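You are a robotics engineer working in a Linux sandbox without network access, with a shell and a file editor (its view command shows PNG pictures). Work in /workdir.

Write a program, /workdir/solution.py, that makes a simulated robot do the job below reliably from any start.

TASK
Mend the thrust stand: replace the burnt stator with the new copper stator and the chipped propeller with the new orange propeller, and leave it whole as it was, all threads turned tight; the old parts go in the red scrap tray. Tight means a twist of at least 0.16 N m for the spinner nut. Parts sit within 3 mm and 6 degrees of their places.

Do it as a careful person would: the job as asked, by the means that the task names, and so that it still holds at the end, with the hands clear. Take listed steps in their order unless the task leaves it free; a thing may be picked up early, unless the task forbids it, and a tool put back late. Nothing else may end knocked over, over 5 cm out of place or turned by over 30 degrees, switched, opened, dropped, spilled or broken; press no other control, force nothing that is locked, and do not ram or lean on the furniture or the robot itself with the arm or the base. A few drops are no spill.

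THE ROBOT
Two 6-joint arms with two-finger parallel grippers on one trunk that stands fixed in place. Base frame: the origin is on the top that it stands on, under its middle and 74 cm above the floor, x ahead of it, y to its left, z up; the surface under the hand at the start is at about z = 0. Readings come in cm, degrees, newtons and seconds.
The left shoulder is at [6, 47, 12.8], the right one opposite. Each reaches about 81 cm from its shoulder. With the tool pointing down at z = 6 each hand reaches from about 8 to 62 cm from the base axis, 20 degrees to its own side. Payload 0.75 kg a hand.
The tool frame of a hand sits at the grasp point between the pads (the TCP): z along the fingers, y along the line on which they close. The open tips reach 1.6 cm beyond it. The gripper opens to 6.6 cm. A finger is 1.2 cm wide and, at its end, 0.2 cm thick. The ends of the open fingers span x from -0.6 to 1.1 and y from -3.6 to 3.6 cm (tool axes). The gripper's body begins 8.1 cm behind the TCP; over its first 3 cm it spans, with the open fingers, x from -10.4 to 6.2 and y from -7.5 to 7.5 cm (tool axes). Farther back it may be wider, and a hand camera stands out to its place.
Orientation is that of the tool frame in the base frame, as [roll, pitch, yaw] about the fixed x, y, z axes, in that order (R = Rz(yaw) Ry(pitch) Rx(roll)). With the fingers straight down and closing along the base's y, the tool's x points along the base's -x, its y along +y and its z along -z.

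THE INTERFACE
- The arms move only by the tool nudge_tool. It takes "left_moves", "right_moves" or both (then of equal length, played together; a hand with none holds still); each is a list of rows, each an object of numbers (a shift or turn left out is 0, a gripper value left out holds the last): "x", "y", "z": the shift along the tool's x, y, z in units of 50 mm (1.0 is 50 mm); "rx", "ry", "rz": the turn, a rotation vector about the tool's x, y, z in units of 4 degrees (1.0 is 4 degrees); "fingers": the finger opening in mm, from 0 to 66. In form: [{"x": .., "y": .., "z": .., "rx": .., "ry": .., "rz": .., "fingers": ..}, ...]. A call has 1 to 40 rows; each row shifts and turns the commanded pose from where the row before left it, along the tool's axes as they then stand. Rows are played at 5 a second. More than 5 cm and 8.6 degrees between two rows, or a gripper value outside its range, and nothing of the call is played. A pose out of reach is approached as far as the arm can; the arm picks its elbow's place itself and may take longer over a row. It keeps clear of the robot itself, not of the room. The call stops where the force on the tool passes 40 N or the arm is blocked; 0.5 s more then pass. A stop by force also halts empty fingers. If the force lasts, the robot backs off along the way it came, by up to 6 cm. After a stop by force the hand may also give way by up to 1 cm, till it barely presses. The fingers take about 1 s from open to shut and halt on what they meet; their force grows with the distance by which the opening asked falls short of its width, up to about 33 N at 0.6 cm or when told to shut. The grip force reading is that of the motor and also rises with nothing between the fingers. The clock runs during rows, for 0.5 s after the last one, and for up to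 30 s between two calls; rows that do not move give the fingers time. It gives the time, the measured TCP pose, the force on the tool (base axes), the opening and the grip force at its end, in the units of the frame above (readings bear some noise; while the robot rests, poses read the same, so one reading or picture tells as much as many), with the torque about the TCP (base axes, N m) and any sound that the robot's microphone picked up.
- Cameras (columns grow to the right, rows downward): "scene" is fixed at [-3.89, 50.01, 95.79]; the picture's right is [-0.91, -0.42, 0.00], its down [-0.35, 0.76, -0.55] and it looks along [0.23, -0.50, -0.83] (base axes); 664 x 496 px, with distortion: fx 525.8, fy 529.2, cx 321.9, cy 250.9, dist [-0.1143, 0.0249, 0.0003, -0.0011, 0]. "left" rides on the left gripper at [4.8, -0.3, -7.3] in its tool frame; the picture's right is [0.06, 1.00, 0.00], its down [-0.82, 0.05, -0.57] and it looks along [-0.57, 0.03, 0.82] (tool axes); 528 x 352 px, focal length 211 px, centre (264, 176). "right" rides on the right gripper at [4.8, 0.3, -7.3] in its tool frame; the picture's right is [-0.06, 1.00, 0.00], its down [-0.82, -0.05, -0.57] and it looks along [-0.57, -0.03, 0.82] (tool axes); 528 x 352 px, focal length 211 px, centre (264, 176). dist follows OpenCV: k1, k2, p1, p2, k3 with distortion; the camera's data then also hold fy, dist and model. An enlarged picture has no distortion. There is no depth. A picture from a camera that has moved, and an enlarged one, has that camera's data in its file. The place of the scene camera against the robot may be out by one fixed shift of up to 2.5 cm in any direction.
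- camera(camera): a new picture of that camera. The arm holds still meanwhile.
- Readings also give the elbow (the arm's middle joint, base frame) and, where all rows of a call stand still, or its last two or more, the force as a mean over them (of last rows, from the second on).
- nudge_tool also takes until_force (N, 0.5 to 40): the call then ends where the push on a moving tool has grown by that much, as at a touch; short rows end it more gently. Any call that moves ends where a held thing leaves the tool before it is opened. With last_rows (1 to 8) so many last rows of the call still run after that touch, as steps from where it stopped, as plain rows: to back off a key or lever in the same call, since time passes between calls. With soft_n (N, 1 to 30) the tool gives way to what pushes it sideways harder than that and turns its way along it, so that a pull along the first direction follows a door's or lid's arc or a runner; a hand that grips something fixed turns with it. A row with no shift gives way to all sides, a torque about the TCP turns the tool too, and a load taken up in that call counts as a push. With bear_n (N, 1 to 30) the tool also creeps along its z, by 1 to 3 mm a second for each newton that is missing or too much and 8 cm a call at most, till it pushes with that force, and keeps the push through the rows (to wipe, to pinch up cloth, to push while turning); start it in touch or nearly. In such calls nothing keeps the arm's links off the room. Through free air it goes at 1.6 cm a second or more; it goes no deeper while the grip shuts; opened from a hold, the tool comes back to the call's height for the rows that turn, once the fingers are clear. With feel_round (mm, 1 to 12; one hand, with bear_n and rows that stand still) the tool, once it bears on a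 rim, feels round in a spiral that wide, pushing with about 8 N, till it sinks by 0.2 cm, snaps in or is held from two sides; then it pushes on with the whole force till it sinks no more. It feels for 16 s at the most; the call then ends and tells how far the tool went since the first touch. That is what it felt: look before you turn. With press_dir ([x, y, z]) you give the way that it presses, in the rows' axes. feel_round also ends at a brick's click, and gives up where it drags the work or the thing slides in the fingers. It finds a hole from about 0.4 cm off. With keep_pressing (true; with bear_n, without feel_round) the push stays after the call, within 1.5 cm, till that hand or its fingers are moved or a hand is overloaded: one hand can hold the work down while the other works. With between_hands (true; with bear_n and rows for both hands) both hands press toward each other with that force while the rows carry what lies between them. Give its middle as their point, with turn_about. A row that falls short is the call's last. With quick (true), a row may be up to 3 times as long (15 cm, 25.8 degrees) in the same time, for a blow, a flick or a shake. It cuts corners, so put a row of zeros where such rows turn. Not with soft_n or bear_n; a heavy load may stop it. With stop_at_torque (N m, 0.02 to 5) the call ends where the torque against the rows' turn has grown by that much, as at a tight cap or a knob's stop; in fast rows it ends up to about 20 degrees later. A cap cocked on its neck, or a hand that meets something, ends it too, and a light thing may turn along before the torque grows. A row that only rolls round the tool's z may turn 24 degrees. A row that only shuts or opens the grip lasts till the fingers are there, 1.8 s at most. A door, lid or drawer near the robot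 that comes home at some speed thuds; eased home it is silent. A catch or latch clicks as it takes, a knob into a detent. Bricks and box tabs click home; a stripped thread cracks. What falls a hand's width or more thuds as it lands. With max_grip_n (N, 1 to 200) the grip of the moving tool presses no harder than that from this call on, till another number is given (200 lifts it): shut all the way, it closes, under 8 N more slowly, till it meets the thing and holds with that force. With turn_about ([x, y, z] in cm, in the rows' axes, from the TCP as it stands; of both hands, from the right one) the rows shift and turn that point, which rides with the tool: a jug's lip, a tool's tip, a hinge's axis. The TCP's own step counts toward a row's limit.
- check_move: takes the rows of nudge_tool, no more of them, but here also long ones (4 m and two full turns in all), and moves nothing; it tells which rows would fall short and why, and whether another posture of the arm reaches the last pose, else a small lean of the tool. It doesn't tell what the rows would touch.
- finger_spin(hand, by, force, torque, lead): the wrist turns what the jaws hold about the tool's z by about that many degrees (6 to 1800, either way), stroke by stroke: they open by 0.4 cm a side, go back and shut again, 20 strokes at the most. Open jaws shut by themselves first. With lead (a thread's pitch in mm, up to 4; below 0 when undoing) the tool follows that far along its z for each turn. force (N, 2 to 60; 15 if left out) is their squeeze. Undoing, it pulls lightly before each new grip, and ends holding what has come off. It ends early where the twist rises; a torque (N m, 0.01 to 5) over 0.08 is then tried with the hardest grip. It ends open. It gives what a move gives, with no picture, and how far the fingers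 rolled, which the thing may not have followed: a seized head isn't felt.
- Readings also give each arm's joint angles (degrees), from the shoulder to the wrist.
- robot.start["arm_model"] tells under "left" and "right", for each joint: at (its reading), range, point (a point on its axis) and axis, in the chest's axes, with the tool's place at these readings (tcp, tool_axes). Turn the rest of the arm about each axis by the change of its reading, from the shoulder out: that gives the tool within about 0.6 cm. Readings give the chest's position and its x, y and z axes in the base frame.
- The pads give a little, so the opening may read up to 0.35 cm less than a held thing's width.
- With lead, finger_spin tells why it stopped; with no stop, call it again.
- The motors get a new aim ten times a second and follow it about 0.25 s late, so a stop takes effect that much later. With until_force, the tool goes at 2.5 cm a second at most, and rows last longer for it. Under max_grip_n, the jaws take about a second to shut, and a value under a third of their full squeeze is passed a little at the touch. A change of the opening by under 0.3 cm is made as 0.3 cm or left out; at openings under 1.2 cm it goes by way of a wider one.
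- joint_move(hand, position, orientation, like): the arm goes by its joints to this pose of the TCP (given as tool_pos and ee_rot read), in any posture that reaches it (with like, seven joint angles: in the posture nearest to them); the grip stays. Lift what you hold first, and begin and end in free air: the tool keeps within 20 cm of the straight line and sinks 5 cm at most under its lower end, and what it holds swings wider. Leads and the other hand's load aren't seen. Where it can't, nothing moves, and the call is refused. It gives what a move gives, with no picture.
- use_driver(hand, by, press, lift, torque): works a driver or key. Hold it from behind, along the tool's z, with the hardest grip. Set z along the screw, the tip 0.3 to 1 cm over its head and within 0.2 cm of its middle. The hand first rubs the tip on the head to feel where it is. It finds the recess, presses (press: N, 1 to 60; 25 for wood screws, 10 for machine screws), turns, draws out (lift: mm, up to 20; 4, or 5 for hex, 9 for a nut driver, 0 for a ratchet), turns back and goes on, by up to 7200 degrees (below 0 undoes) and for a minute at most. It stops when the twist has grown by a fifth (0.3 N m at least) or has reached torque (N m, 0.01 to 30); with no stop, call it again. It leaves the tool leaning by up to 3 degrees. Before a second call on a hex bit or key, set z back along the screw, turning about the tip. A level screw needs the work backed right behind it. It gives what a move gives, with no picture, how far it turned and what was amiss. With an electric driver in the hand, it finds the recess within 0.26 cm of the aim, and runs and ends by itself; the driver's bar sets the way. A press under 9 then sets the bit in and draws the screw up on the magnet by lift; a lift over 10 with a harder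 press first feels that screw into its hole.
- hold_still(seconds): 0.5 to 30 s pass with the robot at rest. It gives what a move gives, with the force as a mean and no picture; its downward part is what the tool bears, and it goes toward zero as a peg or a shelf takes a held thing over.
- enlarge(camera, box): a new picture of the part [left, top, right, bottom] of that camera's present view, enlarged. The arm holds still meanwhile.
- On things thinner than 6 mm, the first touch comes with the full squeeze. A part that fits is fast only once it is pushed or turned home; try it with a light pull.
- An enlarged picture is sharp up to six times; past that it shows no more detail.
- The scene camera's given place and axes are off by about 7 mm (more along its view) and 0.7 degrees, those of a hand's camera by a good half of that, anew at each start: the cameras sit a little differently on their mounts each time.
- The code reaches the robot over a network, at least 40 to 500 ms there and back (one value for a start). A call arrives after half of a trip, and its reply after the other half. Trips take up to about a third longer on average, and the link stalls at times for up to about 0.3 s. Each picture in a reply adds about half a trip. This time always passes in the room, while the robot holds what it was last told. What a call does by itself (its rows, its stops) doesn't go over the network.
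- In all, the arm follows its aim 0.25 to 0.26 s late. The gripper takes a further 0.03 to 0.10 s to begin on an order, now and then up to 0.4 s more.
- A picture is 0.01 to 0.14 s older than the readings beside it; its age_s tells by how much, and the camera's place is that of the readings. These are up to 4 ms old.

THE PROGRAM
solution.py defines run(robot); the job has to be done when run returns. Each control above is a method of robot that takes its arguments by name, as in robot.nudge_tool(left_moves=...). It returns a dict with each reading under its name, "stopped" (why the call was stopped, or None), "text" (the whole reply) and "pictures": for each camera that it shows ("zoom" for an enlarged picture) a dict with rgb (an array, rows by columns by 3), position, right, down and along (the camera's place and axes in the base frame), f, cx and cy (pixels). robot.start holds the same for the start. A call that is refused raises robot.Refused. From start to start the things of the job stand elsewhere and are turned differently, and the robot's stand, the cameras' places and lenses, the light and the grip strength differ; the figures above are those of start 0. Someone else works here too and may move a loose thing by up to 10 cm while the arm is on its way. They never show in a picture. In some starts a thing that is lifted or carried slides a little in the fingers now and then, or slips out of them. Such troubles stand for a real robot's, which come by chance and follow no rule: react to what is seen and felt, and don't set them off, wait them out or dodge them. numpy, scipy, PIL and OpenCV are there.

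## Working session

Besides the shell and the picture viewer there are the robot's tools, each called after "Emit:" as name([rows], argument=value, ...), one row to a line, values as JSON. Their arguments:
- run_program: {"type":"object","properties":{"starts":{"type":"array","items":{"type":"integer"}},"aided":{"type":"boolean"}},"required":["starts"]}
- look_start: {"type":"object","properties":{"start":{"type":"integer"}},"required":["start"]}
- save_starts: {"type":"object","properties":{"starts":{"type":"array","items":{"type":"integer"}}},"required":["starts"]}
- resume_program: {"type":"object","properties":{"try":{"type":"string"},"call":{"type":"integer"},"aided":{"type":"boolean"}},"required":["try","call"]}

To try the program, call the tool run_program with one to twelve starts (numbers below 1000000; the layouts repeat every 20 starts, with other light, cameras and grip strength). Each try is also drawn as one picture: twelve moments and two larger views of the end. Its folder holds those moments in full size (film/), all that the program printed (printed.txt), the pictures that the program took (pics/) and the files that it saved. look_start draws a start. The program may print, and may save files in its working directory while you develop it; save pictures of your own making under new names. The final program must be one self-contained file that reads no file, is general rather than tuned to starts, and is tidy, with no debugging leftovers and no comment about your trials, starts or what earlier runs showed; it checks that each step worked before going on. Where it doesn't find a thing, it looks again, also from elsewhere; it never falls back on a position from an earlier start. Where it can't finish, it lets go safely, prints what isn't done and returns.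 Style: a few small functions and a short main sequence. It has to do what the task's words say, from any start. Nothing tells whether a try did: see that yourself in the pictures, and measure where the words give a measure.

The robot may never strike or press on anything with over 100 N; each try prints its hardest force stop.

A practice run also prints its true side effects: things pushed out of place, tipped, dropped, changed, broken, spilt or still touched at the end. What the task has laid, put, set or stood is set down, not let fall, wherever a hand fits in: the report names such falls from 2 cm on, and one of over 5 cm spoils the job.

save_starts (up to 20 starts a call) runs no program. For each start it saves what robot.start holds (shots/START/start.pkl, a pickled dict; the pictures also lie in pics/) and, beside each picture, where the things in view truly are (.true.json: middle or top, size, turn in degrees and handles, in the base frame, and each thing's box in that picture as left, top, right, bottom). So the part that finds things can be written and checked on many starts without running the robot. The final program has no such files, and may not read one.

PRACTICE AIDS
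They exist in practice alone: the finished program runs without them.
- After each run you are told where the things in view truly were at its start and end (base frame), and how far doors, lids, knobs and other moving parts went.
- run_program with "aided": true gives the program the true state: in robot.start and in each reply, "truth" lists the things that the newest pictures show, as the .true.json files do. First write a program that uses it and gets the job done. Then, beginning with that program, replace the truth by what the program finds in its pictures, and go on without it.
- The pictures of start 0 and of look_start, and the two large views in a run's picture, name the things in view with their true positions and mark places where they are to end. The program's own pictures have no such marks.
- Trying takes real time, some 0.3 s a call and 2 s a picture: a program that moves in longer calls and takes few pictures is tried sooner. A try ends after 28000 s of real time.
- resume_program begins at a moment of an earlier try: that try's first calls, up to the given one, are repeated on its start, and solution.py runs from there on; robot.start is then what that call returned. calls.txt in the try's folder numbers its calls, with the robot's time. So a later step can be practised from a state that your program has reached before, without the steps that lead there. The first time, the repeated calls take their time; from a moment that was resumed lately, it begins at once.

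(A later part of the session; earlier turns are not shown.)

```bash
cd /workdir && cat src/c_bench.py
```

```text
# ---------------------------------------------------------------- the bench

CELL = 0.5
GRID = np.dstack(np.meshgrid(np.arange(-30, 72, CELL), np.arange(-72, 72, CELL), indexing="ij"))
SCAN_LINES = (25, 18, 31)  # how far to its own side each hand passes over the table
LEANS, SIDEWAYS = (0, 10, -10, 20, -20, 30, -30, 40), (65, -65, 80, -80, 90, -90)  # of the fingers on a part
VIEWPOINTS = [(0, 0, 28), (60, 20, 24), (120, 0, 22), (0, 30, 24),  # turn, lean and distance of the looks at the plate
              (-60, 20, 24), (-120, 0, 22), (0, -12, 22), (0, 0, 20)]


def open_table(view):
    return patches(view.table, max(4000, view.table.sum() / 5))


def mosaic(views, z, mask=open_table):
    """The cells of the map, taken to lie at height z, that fall in a mask of any view."""
    cells = np.dstack([GRID, np.full(GRID.shape[:2], z)])
    return np.any([view.shows(mask(view), cells) for view in views], axis=0)


def depth_in(mask):
    return CELL * cv2.distanceTransform(mask.astype(np.uint8), cv2.DIST_L2, 5)


def hull_of(mask):
    return cv2.fillConvexPoly(np.zeros(mask.shape, np.uint8), cv2.convexHull(cv2.findNonZero(mask.astype(np.uint8))), 1)


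def covered(pose, half, cells=GRID):
    """The cells of the map under a rectangle."""
    return (abs((cells - pose[:2, 3]) @ pose[:2, :2]) < half[:2]).all(-1)


def matches(views, colour, z, half, taken=False, within=True):
    """Yields (score, pose) for discs or rectangles full of a colour and with bare ground round them, best first."""
    coloured = mosaic(views, z, lambda view: colour(view.rgb) & ~morph(view.table, cv2.MORPH_DILATE, 3))
    tray_or_plate = lambda rgb: morph((red(rgb) | blue(rgb)) & ~colour(rgb), cv2.MORPH_OPEN, 5)
    ground = mosaic(views, z, lambda view: view.table | tray_or_plate(view.rgb))
    votes = np.where(ground | taken, -1.0, coloured)
    disc, cells, scores = half[0] == half[1], GRID[:81, :81] - GRID[40, 40], []
    yaws = [0] if disc else range(-90, 90, 2)
    for yaw in yaws:
        shape = lambda half: norm(cells, axis=-1) < half[0] if disc else covered(turned(yaw), half, cells)
        core, wide = shape(half + 0.1), shape(half + 2.2)
        scores.append(cv2.filter2D(votes, -1, core / core.sum() - 0.5 * (wide ^ core) / (wide ^ core).sum()))
    best, turn = np.max(scores, axis=0) * within, np.argmax(scores, axis=0)
    while best.max() > 0.4:
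        cell = np.unravel_index(best.argmax(), best.shape)
        pose = frame((*GRID[cell], 0), (0, 0, yaws[turn[cell]]))
        yield best[cell], pose
        best[covered(pose, half + 2)] = 0


def best_match(groups, colour, half):
    """The pose of the plate or the tray in the group of views that shows it best, or None."""
    found = [next(matches(views, colour, half[2], half), (0, None)) for views in groups]
    score, pose = max(found, key=lambda match: match[0])
    return pose if score > 0.6 else None


def clearance(T, gap, balls):
    """How far the hand at a pose stays from obstacles, which are given as balls (x, y, z, radius)."""
    x, y, z = carry(inv(T), balls[:, :3]).T
    up, wide = TIP[2] - z, np.clip(TIP[2] - z, 0, 9)
    fingers = [x - 0.8 - 0.25 * wide, -0.2 - 0.37 * wide - x, abs(y) - gap / 2 - 0.2 - 0.44 * wide, -up]
    body = [x - 7, -10.4 - x, abs(y) - 7.5, 7.5 - up]
    return (norm(np.maximum([fingers, body], 0), axis=1).min(0) - balls[:, 3]).min()


class Bench:
    """What is known of the table and of the things on it, and the arm that is at work."""

    def __init__(self, robot):
        self.arms = [Arm(robot, "left"), Arm(robot, "right")]
        self.arm = self.stand = self.tray = None
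        self.blocked = self.tall = None  # the cells of the map under things, and those under or behind tall ones
        self.places = {}
        self.tried = Counter()  # how often each grasp has been chosen in the present step
        self.seen = {}  # the stand's pose as each arm has last seen it from close by

    def use(self, arm):
        for other in self.arms:
            if other is not arm:
                other.park()
        self.arm = arm
        return arm

    def nearest(self, pose):
        return min(self.arms, key=lambda arm: norm(arm.shoulder - pose[:3, 3]))

    def seat(self, part):
        return self.stand @ frame((0, 0, part.seat), (0, 0, 90 if part.blade else 0))

    def on_shaft(self, pose):
        return apart(pose, self.stand) < 1.0 and pose[2, 3] > 6 and upright(pose)

    def as_seen(self, pose):
        """A pose on the stand, shifted by what the arm at work has seen of the shaft."""
        return self.seen[self.arm] @ inv(self.stand) @ pose

    # the first look round

    def scan(self, arm, side):
        """Views of an arm's half of the table, from high up."""
        views = []
        for x, lean in ((41, 0), (30, 0), (19, 0), (8, 0), (-3, 0), (-3, -20)):
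            arm.travel(arm.gate(tool_at((x, side * arm.sign, 30), 0, lean)))
            if arm.fingers_seen < 0.93 and not arm.plate_views:
                arm.find_fingers()
            views.append(arm.look())
        arm.park()
        return views

    def calibrate(self, arm, loose):
        """Looks at the stand's plate from all round, to learn the arm's errors; begins anew if too few views fit."""
        stand, corners = self.stand, PLATE * list(product((-1, 1), repeat=3))
        for aside, enough in ((0, 6), (25, 6), (-25, 5)):
            self.stand, arm.error, arm.plate_views = stand, np.zeros(15), []
            for turn, lean, distance in VIEWPOINTS:
                yaw = heading(stand[:3, 3] - arm.shoulder) + aside + turn
                with suppress(Stuck):
                    arm.travel(arm.gate(tool_at(self.stand[:3, 3], yaw, lean) @ frame((0, 0, -distance))))
                view = arm.look(carry(self.stand, corners), 1.5 if arm.plate_views else 6)
                seen = None if arm.plate_views else best_match([[view]], blue, PLATE)
                self.stand = arm.calibrate(view, self.stand if seen is None else seen, self.stand, loose)
            if len(arm.plate_views) >= enough:
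                return
        raise Failed("the %s hand does not see the stand well enough" % arm.side)

    def explore(self):
        """Finds the stand, the tray and the new parts, and maps what else is in the way."""
        for side in SCAN_LINES:
            scans = {arm: self.scan(arm, side) for arm in self.arms}
            self.stand, self.tray = best_match(scans.values(), blue, PLATE), best_match(scans.values(), red, TRAY)
            if self.stand is not None and self.tray is not None:
                break
        else:
            raise Failed("the stand or the tray is not to be seen")
        first, views = self.nearest(self.stand), sum(scans.values(), [])
        for arm in sorted(self.arms, key=lambda arm: arm is not first):
            self.calibrate(self.use(arm), arm is first)
            self.seen[arm] = self.stand
            for view in scans[arm]:
                view.pose = arm.camera_at(view.q)
        self.find_tray(views)
        self.draw_map(views)
        self.places = {part: self.seat(part) for part in (NUT, WASHER, OLD_PROP, HUB, BELL, OLD_STATOR)}
        for part in (NEW_PROP, NEW_STATOR):
            self.find(part, views)
            self.blocked &= ~covered(self.places[part], part.half + 1.5)

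    def find_tray(self, views):
        tray = best_match([views], red, TRAY)
        self.tray = self.tray if tray is None else tray

    def low(self):
        return covered(self.stand, PLATE + 2) | covered(self.tray, TRAY + 2)

    def draw_map(self, views):
        """Notes where the table is not free. All that is wide counts as tall, but for the plate and the tray."""
        self.blocked = morph(~mosaic(views, 0), cv2.MORPH_OPEN, 3)
        self.tall = depth_in((depth_in(self.blocked) < 5) | self.low()) < 6.5
        for arm in self.arms:
            arm.edge = np.percentile(arm.sign * GRID[~self.blocked][:, 1], 99.5)
            arm.tall = GRID[::2, ::2][(self.tall & (norm(GRID - arm.shoulder[:2], axis=-1) > 22))[::2, ::2]]

    # looking for a part

    def taken(self, but):
        """The cells of the map under all parts but one."""
        return np.any([covered(pose, part.half + 0.5) for part, pose in self.places.items() if part is not but], axis=0)

    def sightings(self, part, views, near=None):
        """Poses at which the views show something like a part that is no other thing, likeliest first."""
        taken = self.taken(part) | (covered(self.tray, TRAY + 0.5) & (part.colour is red))
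        within = (depth_in(self.tall) < 3) & (depth_in(hull_of(~self.blocked)) > 4)
        found = islice(matches(views, part.colour, part.height / 2, part.half, taken, within), 12)
        far = lambda pose: near is not None and apart(pose, near) > 12
        return [pose for _, pose in sorted(found, key=lambda match: 0.3 * far(match[1]) - match[0])]

    def inspect(self, part, pose, span, depth=0.7, tilt=0.0, least=0.35):
        """Where a close look finds a part near a pose, or None."""
        view = self.arm.look_at(part, pose, span + 0.5)
        pose = view.recognise(part, pose, span, depth, tilt if upright(pose) else 4.0, least)
        if pose is not None and upright(pose) and part.marks and not (part.blade and self.arm.part):
            view = self.arm.look(part.spine(pose), 2) if part.blade else view
            pose = pose @ turned(view.twist(part, pose))
        return pose

    def across(self, part, pose):
        """The turn of the camera that lays a part's blades across the picture."""
        return (heading(pose[:3, 0]) - heading(pose[:3, 3] - self.arm.shoulder)) % 180 - 90 if part.blade else 0

    def overlook(self, point, turn, height=CRUISE):
        """Takes the camera over a point as far as it can, facing outward but for a turn, and leaning back if near."""
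        arm = self.arm
        tips = point[0], arm.sign * min(arm.sign * point[1], arm.edge - 12), height
        gates = [arm.gate(tool_at(tips, heading(point - arm.shoulder) + turn, lean)) for lean in (0, -10, -20, -30)]
        gate = min(gates, key=lambda gate: max(2, carry(inv(gate), point)[0]))
        high = arm.gate(gate, height=OVER)
        arm.fingers(6.6)
        with suppress(Stuck):
            arm.travel(high if arm.brushes([high, gate]) else gate)

    def confirm(self, part, guess):
        """Looks from above whether a part is near a guess or has just left it, and if so notes its place."""
        arm = self.use(self.nearest(guess))
        for _ in range(2):
            self.overlook(guess[:3, 3], self.across(part, guess))
            if part is BELL and self.confirm_tumbled(guess):
                return True
            for span in (1.6, 3.0):
                pose = self.inspect(part, guess, span)
                if pose is not None and not self.taken(part)[norm(GRID - pose[:2, 3], axis=-1) < CELL].all():
                    self.places[part] = pose
                    return True
            last, guess = guess, next(iter(self.sightings(part, [arm.look()], guess)), guess)
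            if not 1 < apart(last, guess) < 12:
                break
        return False

    def confirm_on_shaft(self, part):
        """Looks whether a part sits on the shaft, at its seat or on a ledge, and if so notes its place."""
        for z in (part.seat, *part.ledges):
            place = raised(self.seat(part), z - part.seat)
            pose = self.inspect(part, self.as_seen(place), 0.5, 0.5, least=0.25)
            if pose is not None and (abs(pose - self.as_seen(place))[:3, 3] < [0.3, 0.3, 0.6]).all():
                self.places[part] = place @ turned(heading(pose[:3, 0]) - heading(place[:3, 0]))
                return True
        return False

    def confirm_hanging(self):
        """Looks by the outline of its cap whether the bell hangs askew on the shaft, and if so notes its place."""
        point = carry(self.as_seen(self.stand), (0, 0, SHAFT_TOP - 5))
        view = self.arm.look([point + [0, 0, 3]], 5)
        pose, misfit = view.fit_bell(patches(green(view.rgb), 1000), BELL_CAP, point, 1.5, [50])
        if misfit < 50:
            self.places[BELL] = pose
        return misfit < 50

    def confirm_tumbled(self, guess):
        """Looks whether the bell lies near a guess, whichever way up, and if so notes its place.

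        An open end that is not turned down is noted as its top."""
        pose, misfit = self.inspect(BELL, guess, 3.0, tilt=4.0, least=0.45), 0
        if pose is None:
            view = self.arm.look_at(BELL, guess, 3.5)
            pose, misfit = view.fit_bell(bell_patch(view.rgb), BELL_CAP + BELL_FOOT, guess[:3, 3], 0.1, [25, 90, 155])
        if misfit < 150:
            self.places[BELL] = pose if pose[2, 2] > 0.5 else pose @ FLIP
        return misfit < 150

    def find(self, part, views):
        """Finds a part in these views, or else in new ones of the whole table."""
        for side in (*SCAN_LINES, None):
            if any(self.confirm(part, guess) for guess in self.sightings(part, views, self.places.get(part))[:5]):
                return
            if side:
                views = sum((self.scan(self.use(arm), side) for arm in self.arms), [])
                self.blocked &= ~mosaic(views, 0)
        raise Failed("the %s is not to be found" % part.name)

    def search_shaft(self, part):
        """Looks from three sides whether a part is on the shaft, and if so notes its place."""
        self.use(self.nearest(self.stand))
        for turn in (0, 40, -40):
            self.overlook(self.seat(part)[:3, 3], self.across(part, self.seat(part)) + turn)
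            if self.confirm_on_shaft(part) or (part is BELL and self.confirm_hanging()):
                return True
        return False

    def find_again(self, part):
        """Finds a part that has left its place, looking first where the hand is."""
        tips, views = carry(self.arm.pose(), TIP), []
        last = frame(tips * [1, 1, 0])
        at_shaft = apart(last, self.stand) < 6
        self.arm.fingers(part.width + 1.6)
        self.arm.move(raised(self.arm.pose(), max(0, (SHAFT_TOP + 2 if at_shaft else 5) - tips[2])), 1.0)
        if at_shaft and self.search_shaft(part):
            return
        self.places[part] = last
        inward = (self.arm.shoulder - tips) * [1, 1, 0]
        for back, turn in ((np.clip(norm(inward) - 15, 0, 14), 0), (0, 45), (0, -45)):
            self.overlook(last[:3, 3] + back * unit(inward), turn, OVER - 2)
            views.append(self.arm.look())
        self.find(part, views)

    def sight_shaft(self, top=None):
        """Notes where the arm at work sees the shaft and the part on top of the stack; tells whether it does."""
        rims = SHAFT_RIMS + [(r, z + self.places[top][2, 3], arc) for r, z, arc in top.rims] if top else SHAFT_RIMS
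        view = self.arm.look(carry(self.stand, rim_outline(rims, np.ones(3))[0]), 1.0)
        stand, score = view.locate(lambda eye: rim_outline(rims, eye), self.stand, 0.6, 0)
        sure = score > (0.25 if top else 0.45)
        if sure:
            self.seen[self.arm] = stand
        return sure

    # choosing places and grasps

    def free_spot(self, part):
        """A place on the table for a part: roomy, near the stand and well within reach."""
        taken = self.blocked | covered(self.stand, PLATE + [0, 1.5, 0]) | covered(self.tray, TRAY) | self.taken(part)
        cost = np.maximum(0, 7 + part.blade - depth_in(~taken)) ** 2 + 0.1 * norm(GRID - self.stand[:2, 3], axis=-1)
        cost += np.maximum(0, 17 - norm(GRID[:, :, None] - POLE[:12, :2], axis=-1).min(-1))
        cost += 0.5 * np.maximum(0, 12 - depth_in(~self.tall))
        carrier = self.arm if self.arm.part else self.nearest(self.places[part])
        for arm, farthest in ((self.nearest(self.stand), 49), (carrier, 54)):
            distance = norm(GRID - arm.shoulder[:2], axis=-1)
            cost += abs(distance - np.clip(distance, 25, farthest))
        return frame((*GRID[np.unravel_index(cost.argmin(), cost.shape)], 0))

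    def tray_spot(self, part):
        side = 1 if self.tray[:3, 0] @ (self.stand - self.tray)[:3, 3] > 0 else -1
        return self.tray @ frame(((3 if part.blade else -2.5) * side, 0, TRAY_FLOOR), (0, 0, 90))

    def still_free(self, spot):
        """Looks from above whether something has been moved onto a spot, or the tray away from under it."""
        view = self.arm.look()
        if spot[2, 3] > 0:
            gone = mosaic([view], TRAY[2]) & covered(self.tray, TRAY - 1.5)
            if gone.any():
                self.find_tray([view])
            return not gone.any()
        clear_of_fingers = np.arange(len(view.rgb))[:, None] < len(view.rgb) / 4
        taken = mosaic([view], 0, lambda view: ~view.table & clear_of_fingers) & covered(spot, np.array([4, 4]))
        taken = morph(taken, cv2.MORPH_OPEN, 3)
        self.blocked |= taken
        return not taken.any()

    def obstacles(self, but):
        """All that a hand must keep clear of but one part, as balls (x, y, z, radius)."""
        heights = np.where(self.low(), 3, np.minimum(1 + np.where(self.tall, 8, 3) * depth_in(self.blocked), 30))
        tops = np.dstack([GRID, heights, 0 * heights])[::2, ::2][self.blocked[::2, ::2]]
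        balls = [tops, np.c_[POLE, np.full(len(POLE), 2.3)]]
        for part, pose in self.places.items():
            spine = part.spine(pose) - [0, 0, part.width / 4]
            if part is not but and self.on_shaft(pose) and self.on_shaft(self.places[but]):
                spine = spine[norm(spine[:, :2] - pose[:2, 3], axis=1) > 1.5] - [0, 0, 1]
            if part is not but:
                balls.append(np.c_[spine, np.full(len(spine), part.width / 2 + 0.2)])
        return np.vstack(balls)

    def strain(self, arm, part, pose, grasp, balls):
        """How awkward a grasp on a part is at a pose: joints near their ends, things or the arm's foot close by."""
        T, out = pose @ grasp, unit((pose[:3, 3] - arm.shoulder) * [1, 1, 0])
        off_shaft = out * (part is not NUT) + [0, 0, SHAFT_TOP + 0.8 - pose[2, 3]]
        above = frame(off_shaft if self.on_shaft(pose) else (0, 0, part.height + 2))
        joints = [arm.reach(T), arm.reach(above @ T)]
        if any(q is None for q in joints) or carry(T, BODY)[:, 2].min() < 1:
            return np.inf
        cramped = max(0, 15 - np.minimum(joints - LOW, HIGH - joints).min())
        tight = max(0, 2.5 - clearance(T, part.width + 1.6, balls))
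        inward = max(0, 19.5 - 4 * max(0, -T[:3, 0] @ out) ** 4 - norm((carry(T, (0, 0, -7.5)) - arm.shoulder)[:2]))
        return 0.15 * cramped + tight ** 2 + inward ** 2 + 100 * T[2, 1] ** 2 + 0.01 * norm(pose[:3, 3] - arm.shoulder)

    def best_turn(self, arm, part, goal, grasp, balls):
        """The least strain at a goal, and the goal turned for that as far as the part's looks allow."""
        step = 360 // part.fold if part.blade or (part.fold and self.on_shaft(goal)) else 30
        goals = [goal @ turned(turn) for turn in range(0, 360, step)]
        strains = [self.strain(arm, part, pose, grasp, balls) + 0.2 * (pose is not goals[0]) for pose in goals]
        return min(strains), goals[np.argmin(strains)]

    def plan(self, part, goal, arms):
        """The best arm and grasp (in the part's frame) to take a part to a goal; None if there is none."""
        balls, least, best = self.obstacles(part), np.inf, None
        yaws = (0, 180, 30, 210, -30, 150) if part.blade else range(0, 360, 30)
        leans = SIDEWAYS if goal[2, 2] < 0.5 else LEANS[:1] if part.domed else LEANS
        for yaw, lean, arm in product(yaws, leans, arms):
            tips = (0, 0, part.grip + 0.54 * np.sin(np.radians(abs(lean))))
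            grasp = tool_at(tips, yaw, lean) @ frame((0.15 * part.domed, 0, 0.9 * (lean in SIDEWAYS)))
            cost = 0.08 * abs(lean) + 0.15 * max(0, lean - 20) + 0.5 * self.tried[lean, arm, yaw] ** 2
            cost += 0.6 * part.blade * (yaw % 180 != 0) + self.strain(arm, part, self.places[part], grasp, balls)
            if cost < least:
                cost += self.best_turn(arm, part, goal, grasp, balls)[0]
            if cost < least:
                least, best, chosen = cost, (arm, grasp), (lean, arm, yaw)
        self.tried.update([chosen] if best else [])
        return best
```

```bash
cd /workdir && cat src/d_job.py; dev/mk.sh; wc -l solution.py
```

```text
# ---------------------------------------------------------------- the job

STROKE = 150  # the wrist turns the nut between this angle and its opposite
TWIST = 0.2  # N m at which it stops tightening; the stop comes a little later, so the nut ends tighter
MEETING = (38, 0, 42)  # where one hand passes a part to the other
TRIES = [(0, 0, 0)] * 2 + [(0.13 * np.cos(a), 0.13 * np.sin(a), 0) for a in np.radians([0, 120, 240, 60, 180, 300])]


class Job(Bench):
    """The handling of the parts."""

    tight_at = np.inf  # the height at which the nut was seen when it was tight

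    # taking a part

    def approach(self, part, grasp):
        """Brings the open fingers round a part, looking on the way whether it is still there."""
        arm, pose = self.arm, self.places[part]
        arm.fingers(part.width + 1.6)
        if self.on_shaft(pose):
            arm.travel(raised(pose @ grasp, SHAFT_TOP + 0.3 - pose[2, 3]))
            self.sight_shaft(part)
            pose = self.as_seen(pose)
        else:
            for height, span in ((part.height + 1.5, 1.2), (0.6, 0.5)):
                arm.travel(raised(pose @ grasp, height))
                seen = self.inspect(part, pose, span, least=0.38 - 0.03 * sum(self.tried.values()))
                if seen is None and upright(pose):
                    raise Lost("the %s has been moved" % part.name)
                pose = pose if seen is None else seen
        arm.settle(pose @ grasp)
        arm.held = inv(arm.pose()) @ pose

    def check_hold(self):
        """Looks how the part sits in the fingers; tells whether it could be made out."""
        for span in (0.7, 1.4):
            pose = self.inspect(self.arm.part, self.arm.load(), span, 0.9, 1.5)
            if pose is not None:
                self.arm.held = inv(self.arm.pose()) @ pose
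                return True
        return False

    def lift(self):
        """Lifts the held part off the shaft or the table, and draws it out if it reaches under the arm's shoulder."""
        arm, pose = self.arm, self.arm.load()
        height = SHAFT_TOP + 0.8 - pose[2, 3] if self.on_shaft(pose) else 2.0
        arm.move(raised(arm.pose(), height), 0.5, free=False)
        nearest = min((arm.part.spine(pose) - arm.shoulder) * [1, 1, 0], key=norm)
        if norm(nearest) < SHOULDER:
            arm.move(frame(SHOULDER * unit(nearest) - nearest + [0, 0, 1.5]) @ arm.pose(), 1.0)
        self.check_hold()

    def pick(self, part, spot):
        """Takes a part in a way that suits the spot where it is to go; tells whether there is such a way."""
        if part is NUT and self.on_shaft(self.places[NUT]):
            self.unscrew()
        else:
            arms = [self.nearest(self.stand)] if part is NUT and spot == self.seat else self.arms
            plan = self.plan(part, spot(part), arms)
            if plan is None:
                return False
            self.use(plan[0])
            self.approach(part, plan[1])
            self.arm.shut_on(part)
        self.lift()
        return True

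    # putting it down

    def turned_goal(self, goal):
        arm = self.arm
        return self.best_turn(arm, arm.part, goal, inv(arm.held), self.obstacles(arm.part))[1]

    def let_go(self, pose):
        arm, part = self.arm, self.arm.part
        arm.fingers(part.width + 1.6)
        self.places[part] = pose
        arm.move(raised(arm.pose(), SHAFT_TOP + 0.3 - pose[2, 3] if self.on_shaft(pose) else part.height + 1.5), 1.0)

    def set_down(self, spot):
        """Sets the held part down on the table or in the tray, and checks that it lies there."""
        arm, part = self.arm, self.arm.part
        for _ in range(3):
            goal = self.turned_goal(spot(part))
            arm.travel(arm.gate(goal @ inv(arm.held) @ frame((-3, 0, 0))))
            if self.still_free(goal):
                break
        else:
            goal = self.turned_goal(spot(part))
        arm.travel(raised(goal, 4) @ inv(arm.held))
        self.check_hold()
        arm.settle(raised(goal, 0.05) @ inv(arm.held), 0.2, 0.5)
        self.let_go(goal)
        pose = self.inspect(part, goal, 1.2)
        if pose is None:
            raise Lost("the %s does not lie where it was put" % part.name)
        self.places[part] = frame(pose[:3, 3] - goal[:3, 3]) @ goal
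        return True

    def overturned(self):
        """Looks whether the bell, just found on the table, shows its dark rim in place of its cap."""
        pose = self.places[BELL]
        cap = self.arm.look_at(BELL, pose, 0.5).circles(green, pose, [2.4], BELL.height).mean()
        return pose[2, 3] < 5 and cap < 0.3

    def turn_over(self):
        """Passes the overturned bell through the air to the other hand, which takes it by its cap."""
        if not self.pick(BELL, self.places.get):
            raise Failed("the motor bell cannot be turned over")
        giver, taker = sorted(self.arms, key=lambda arm: arm is not self.arm)
        slant = np.degrees(np.arccos(-giver.held[2, 2])) / 2  # at which both hands point down
        meeting = frame(MEETING - slant * np.array([0.27, 0, 0.17]), (-(90 + slant) * giver.sign, 0, 0))
        giver.travel(giver.easiest([meeting @ turned(turn) @ inv(giver.held) for turn in range(0, 360, 30)]))
        pose = giver.load() @ FLIP
        across = heading(inv(pose)[:3, :3] @ giver.pose()[:3, 1])
        grasp = inv(pose) @ taker.easiest([pose @ tool_at((0, 0, BELL.grip), across + turn) for turn in (0, 180)])
        self.arm = taker
        taker.fingers(6.6)
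        for back, span in ((8, 2.5), (3, 1.2), (1, 0.6)):
            taker.travel(pose @ raised(grasp, back))
            seen = self.inspect(BELL, pose, span)
            pose = pose if seen is None else seen
        taker.move(pose @ grasp, 0.3)
        taker.held = inv(taker.pose()) @ pose
        taker.shut_on(BELL)
        giver.fingers(6.6)
        giver.move(giver.pose() @ frame((0, 0, -5)), 1.0)

    # putting it on the shaft

    def over_shaft(self, goal):
        """Measures the held part against the shaft's tip and brings it right over that."""
        arm, high = self.arm, raised(goal, SHAFT_TOP + 0.8 - goal[2, 3])
        T = high @ inv(arm.held)
        inward = T[:3, 1] * np.sign(T[:3, 1] @ (arm.shoulder - T[:3, 3]))
        aside = inward * (arm.part.width / 2 + 0.9) - unit(T[:3, 0] * [1, 1, 0])
        for share in (1.0, 1.3, 1.6):
            with suppress(Stuck):
                arm.travel(frame(share * aside) @ high @ inv(arm.held))
            if self.check_hold() and self.sight_shaft():
                break
        arm.move(self.as_seen(high) @ inv(arm.held), 0.7)

    def enter(self, goal, z, offset):
        """Lowers the held part onto an end that it meets with its foot at z; tells whether it has gone over that."""
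        arm, goal = self.arm, frame(offset) @ self.as_seen(goal)
        arm.settle(raised(goal, z + 0.35 - goal[2, 3]) @ inv(arm.held), 0.25, 0.06)
        arm.dip(z - 1.2 - arm.load()[2, 3], free=False)
        return arm.load()[2, 3] < z - 0.6

    def run_down(self, goal):
        """Takes the held part over the shaft's tip and ledges and down to its seat; tells whether it has got there."""
        arm, part = self.arm, self.arm.part
        for z in (SHAFT_TOP - part.hollow, *part.ledges):
            if not any(self.enter(goal, z, offset) for offset in TRIES):
                return False
        for height, step in ((0.4, 0.4), (-0.2, 0.1)):
            if not arm.move(raised(self.as_seen(goal), height) @ inv(arm.held), step, free=False):
                break
        return (arm.load() - self.as_seen(goal))[2, 3] < 0.9

    def slide_on(self, spot):
        """Slides the held part down the shaft to its seat; tells whether it sits there, and turned as it should."""
        part = self.arm.part
        for _ in range(3):
            goal = self.turned_goal(spot(part))
            self.over_shaft(goal)
            if self.run_down(goal):
                break
            self.lift()
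        else:
            return not self.set_down(self.free_spot)
        self.let_go(goal)
        if not self.confirm_on_shaft(part):
            self.find_again(part)
        miss, period = inv(goal) @ self.places[part], 360 / (part.fold or 360)
        twist = (heading(miss[:3, 0]) + period / 2) % period - period / 2
        return abs(miss[2, 3]) < 0.1 and abs(twist) < 2.5 + sum(self.tried.values())

    # the nut

    def nut_grasp(self, pose, angle):
        """The tool's pose for the nut at a pose, with the wrist at an angle."""
        yaw = heading(pose[:3, 3] - self.arm.shoulder) - angle
        return tool_at(pose[:3, 3] + [0, 0, NUT.grip], yaw) @ frame((0.15, 0, 0))

    def grip_nut(self, guess, angle):
        """Takes a new grip on the nut on its thread, with the wrist at an angle; returns the nut's pose as seen."""
        arm = self.arm
        arm.fingers(NUT.width + 1.4)
        arm.roll(angle)
        pose = self.inspect(NUT, guess, 0.6, 0.6)
        pose = guess if pose is None else pose
        arm.settle(self.nut_grasp(pose, angle), 0.25, 0.1)
        arm.held = inv(arm.pose()) @ pose
        arm.shut_on(NUT)
        return pose

    def comes_off(self):
        """Tries the nut with a light pull."""
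        start = self.arm.pose()
        self.arm.dip(1.2, free=False)
        if (self.arm.pose() - start)[2, 3] > 0.2:
            return True
        self.arm.move(start, 0.5, free=False)
        return False

    def unscrew(self):
        """Turns the nut back, stroke by stroke, till it is free in the fingers."""
        arm, pose = self.use(self.nearest(self.stand)), self.places[NUT]
        arm.fingers(NUT.width + 1.4)
        arm.travel(raised(self.nut_grasp(pose, STROKE), NUT.height + 0.6))
        arm.move(raised(self.nut_grasp(pose, STROKE), 0.6), 1.0)
        for stroke in range(16):
            pose = self.grip_nut(pose, STROKE)
            self.tight_at = min(self.tight_at, pose[2, 3])
            arm.roll(-STROKE, 20 if stroke else 12)
            if max(pose[2, 3] - self.tight_at, stroke * PITCH * STROKE / 180) > 0.5 and self.comes_off():
                return
        raise Failed("the spinner nut does not come off")

    def start_thread(self, spot):
        """Sets the held nut on the shaft and turns it till its thread holds; tells whether it does."""
        arm, top = self.arm, raised(spot(NUT), THREAD_TOP - NUT.seat)
        for offset in TRIES[1:5]:
            goal = top @ turned(heading((self.nut_grasp(top, -STROKE) @ arm.held)[:3, 0]) - heading(top[:3, 0]))
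            self.over_shaft(goal)
            self.enter(goal, SHAFT_TOP, offset)
            arm.roll(STROKE, 12, stop_at_torque=TWIST)
            if not self.comes_off():
                self.places[NUT] = top
                return True
        return not self.set_down(self.free_spot)

    def screw_on(self, spot):
        """Runs the held nut down till the twist stops two strokes running; tells whether it is at its old height."""
        if not self.start_thread(spot):
            return False
        arm, pose, stops = self.arm, self.as_seen(self.places[NUT]), 0
        for _ in range(20):
            pose = self.grip_nut(pose, -STROKE)
            left = pose[2, 3] - self.tight_at
            angle, pace = (30, 4) if stops else (195, 5) if left < 0.2 else (2 * STROKE, 20)
            arm.roll(angle - STROKE, pace, stop_at_torque=TWIST)
            stops = stops + 1 if "torque" in (arm.reply["stopped"] or "") else 0
            if stops == 2:
                arm.fingers(NUT.width + 1.4)
                arm.move(raised(arm.pose(), NUT.height + 0.6), 1.0)
                return left < 0.25
        raise Failed("the spinner nut does not get tight")

    # whole steps

    def bring(self, part, spot, put):
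        """Takes a part to its spot and puts it there, and does so anew if something goes wrong or it sits badly."""
        self.tried.clear()
        lost = False
        for _ in range(10):
            try:
                self.unload()
                if lost:
                    self.find_again(part)
                    if part is BELL and self.overturned():
                        self.turn_over()
                        continue
                lost = False
                if self.pick(part, spot):
                    if put(spot):
                        return
                elif spot != self.free_spot:
                    self.put_aside(part)
            except (Lost, Stuck) as trouble:
                print("Trying again:", trouble)
                lost = lost or isinstance(trouble, Lost)
        raise Failed("the %s cannot be brought to its place" % part.name)

    def put_aside(self, part):
        self.bring(part, self.free_spot, self.set_down)

    def scrap(self, part):
        self.bring(part, self.tray_spot, self.set_down)

    def mount(self, part):
        self.bring(part, self.seat, self.screw_on if part is NUT else self.slide_on)

    def unload(self):
        """Lets go safely of whatever is held."""
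        for arm in self.arms:
            if arm.part and self.on_shaft(self.use(arm).load()) and arm.load()[2, 3] < SHAFT_TOP - arm.part.hollow:
                self.let_go(arm.load())
            elif arm.part:
                self.set_down(self.free_spot if arm.held[2, 2] < -0.5 else self.places.get)

    def withdraw(self):
        with suppress(Lost):
            self.unload()
        for arm in self.arms:
            arm.park()


STEPS = [("put_aside", NUT), ("put_aside", WASHER), ("scrap", OLD_PROP),
         ("put_aside", HUB), ("put_aside", BELL), ("scrap", OLD_STATOR),
         ("mount", NEW_STATOR), ("mount", BELL), ("mount", HUB),
         ("mount", NEW_PROP), ("mount", WASHER), ("mount", NUT)]


def run(robot):
    job, steps = Job(robot), list(STEPS)
    try:
        job.explore()
        while steps:
            getattr(job, steps[0][0])(steps[0][1])
            steps.pop(0)
        print("The thrust stand is mended.")
    except (Failed, robot.Refused) as trouble:
        print("Stopped:", trouble)
        print("Not done:", "; ".join("%s the %s" % (action.replace("_", " "), part.name) for action, part in steps))
    try:
        job.withdraw()
    except (Failed, robot.Refused) as trouble:
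        print("The hands could not be taken away:", trouble)
1510 solution.py
```

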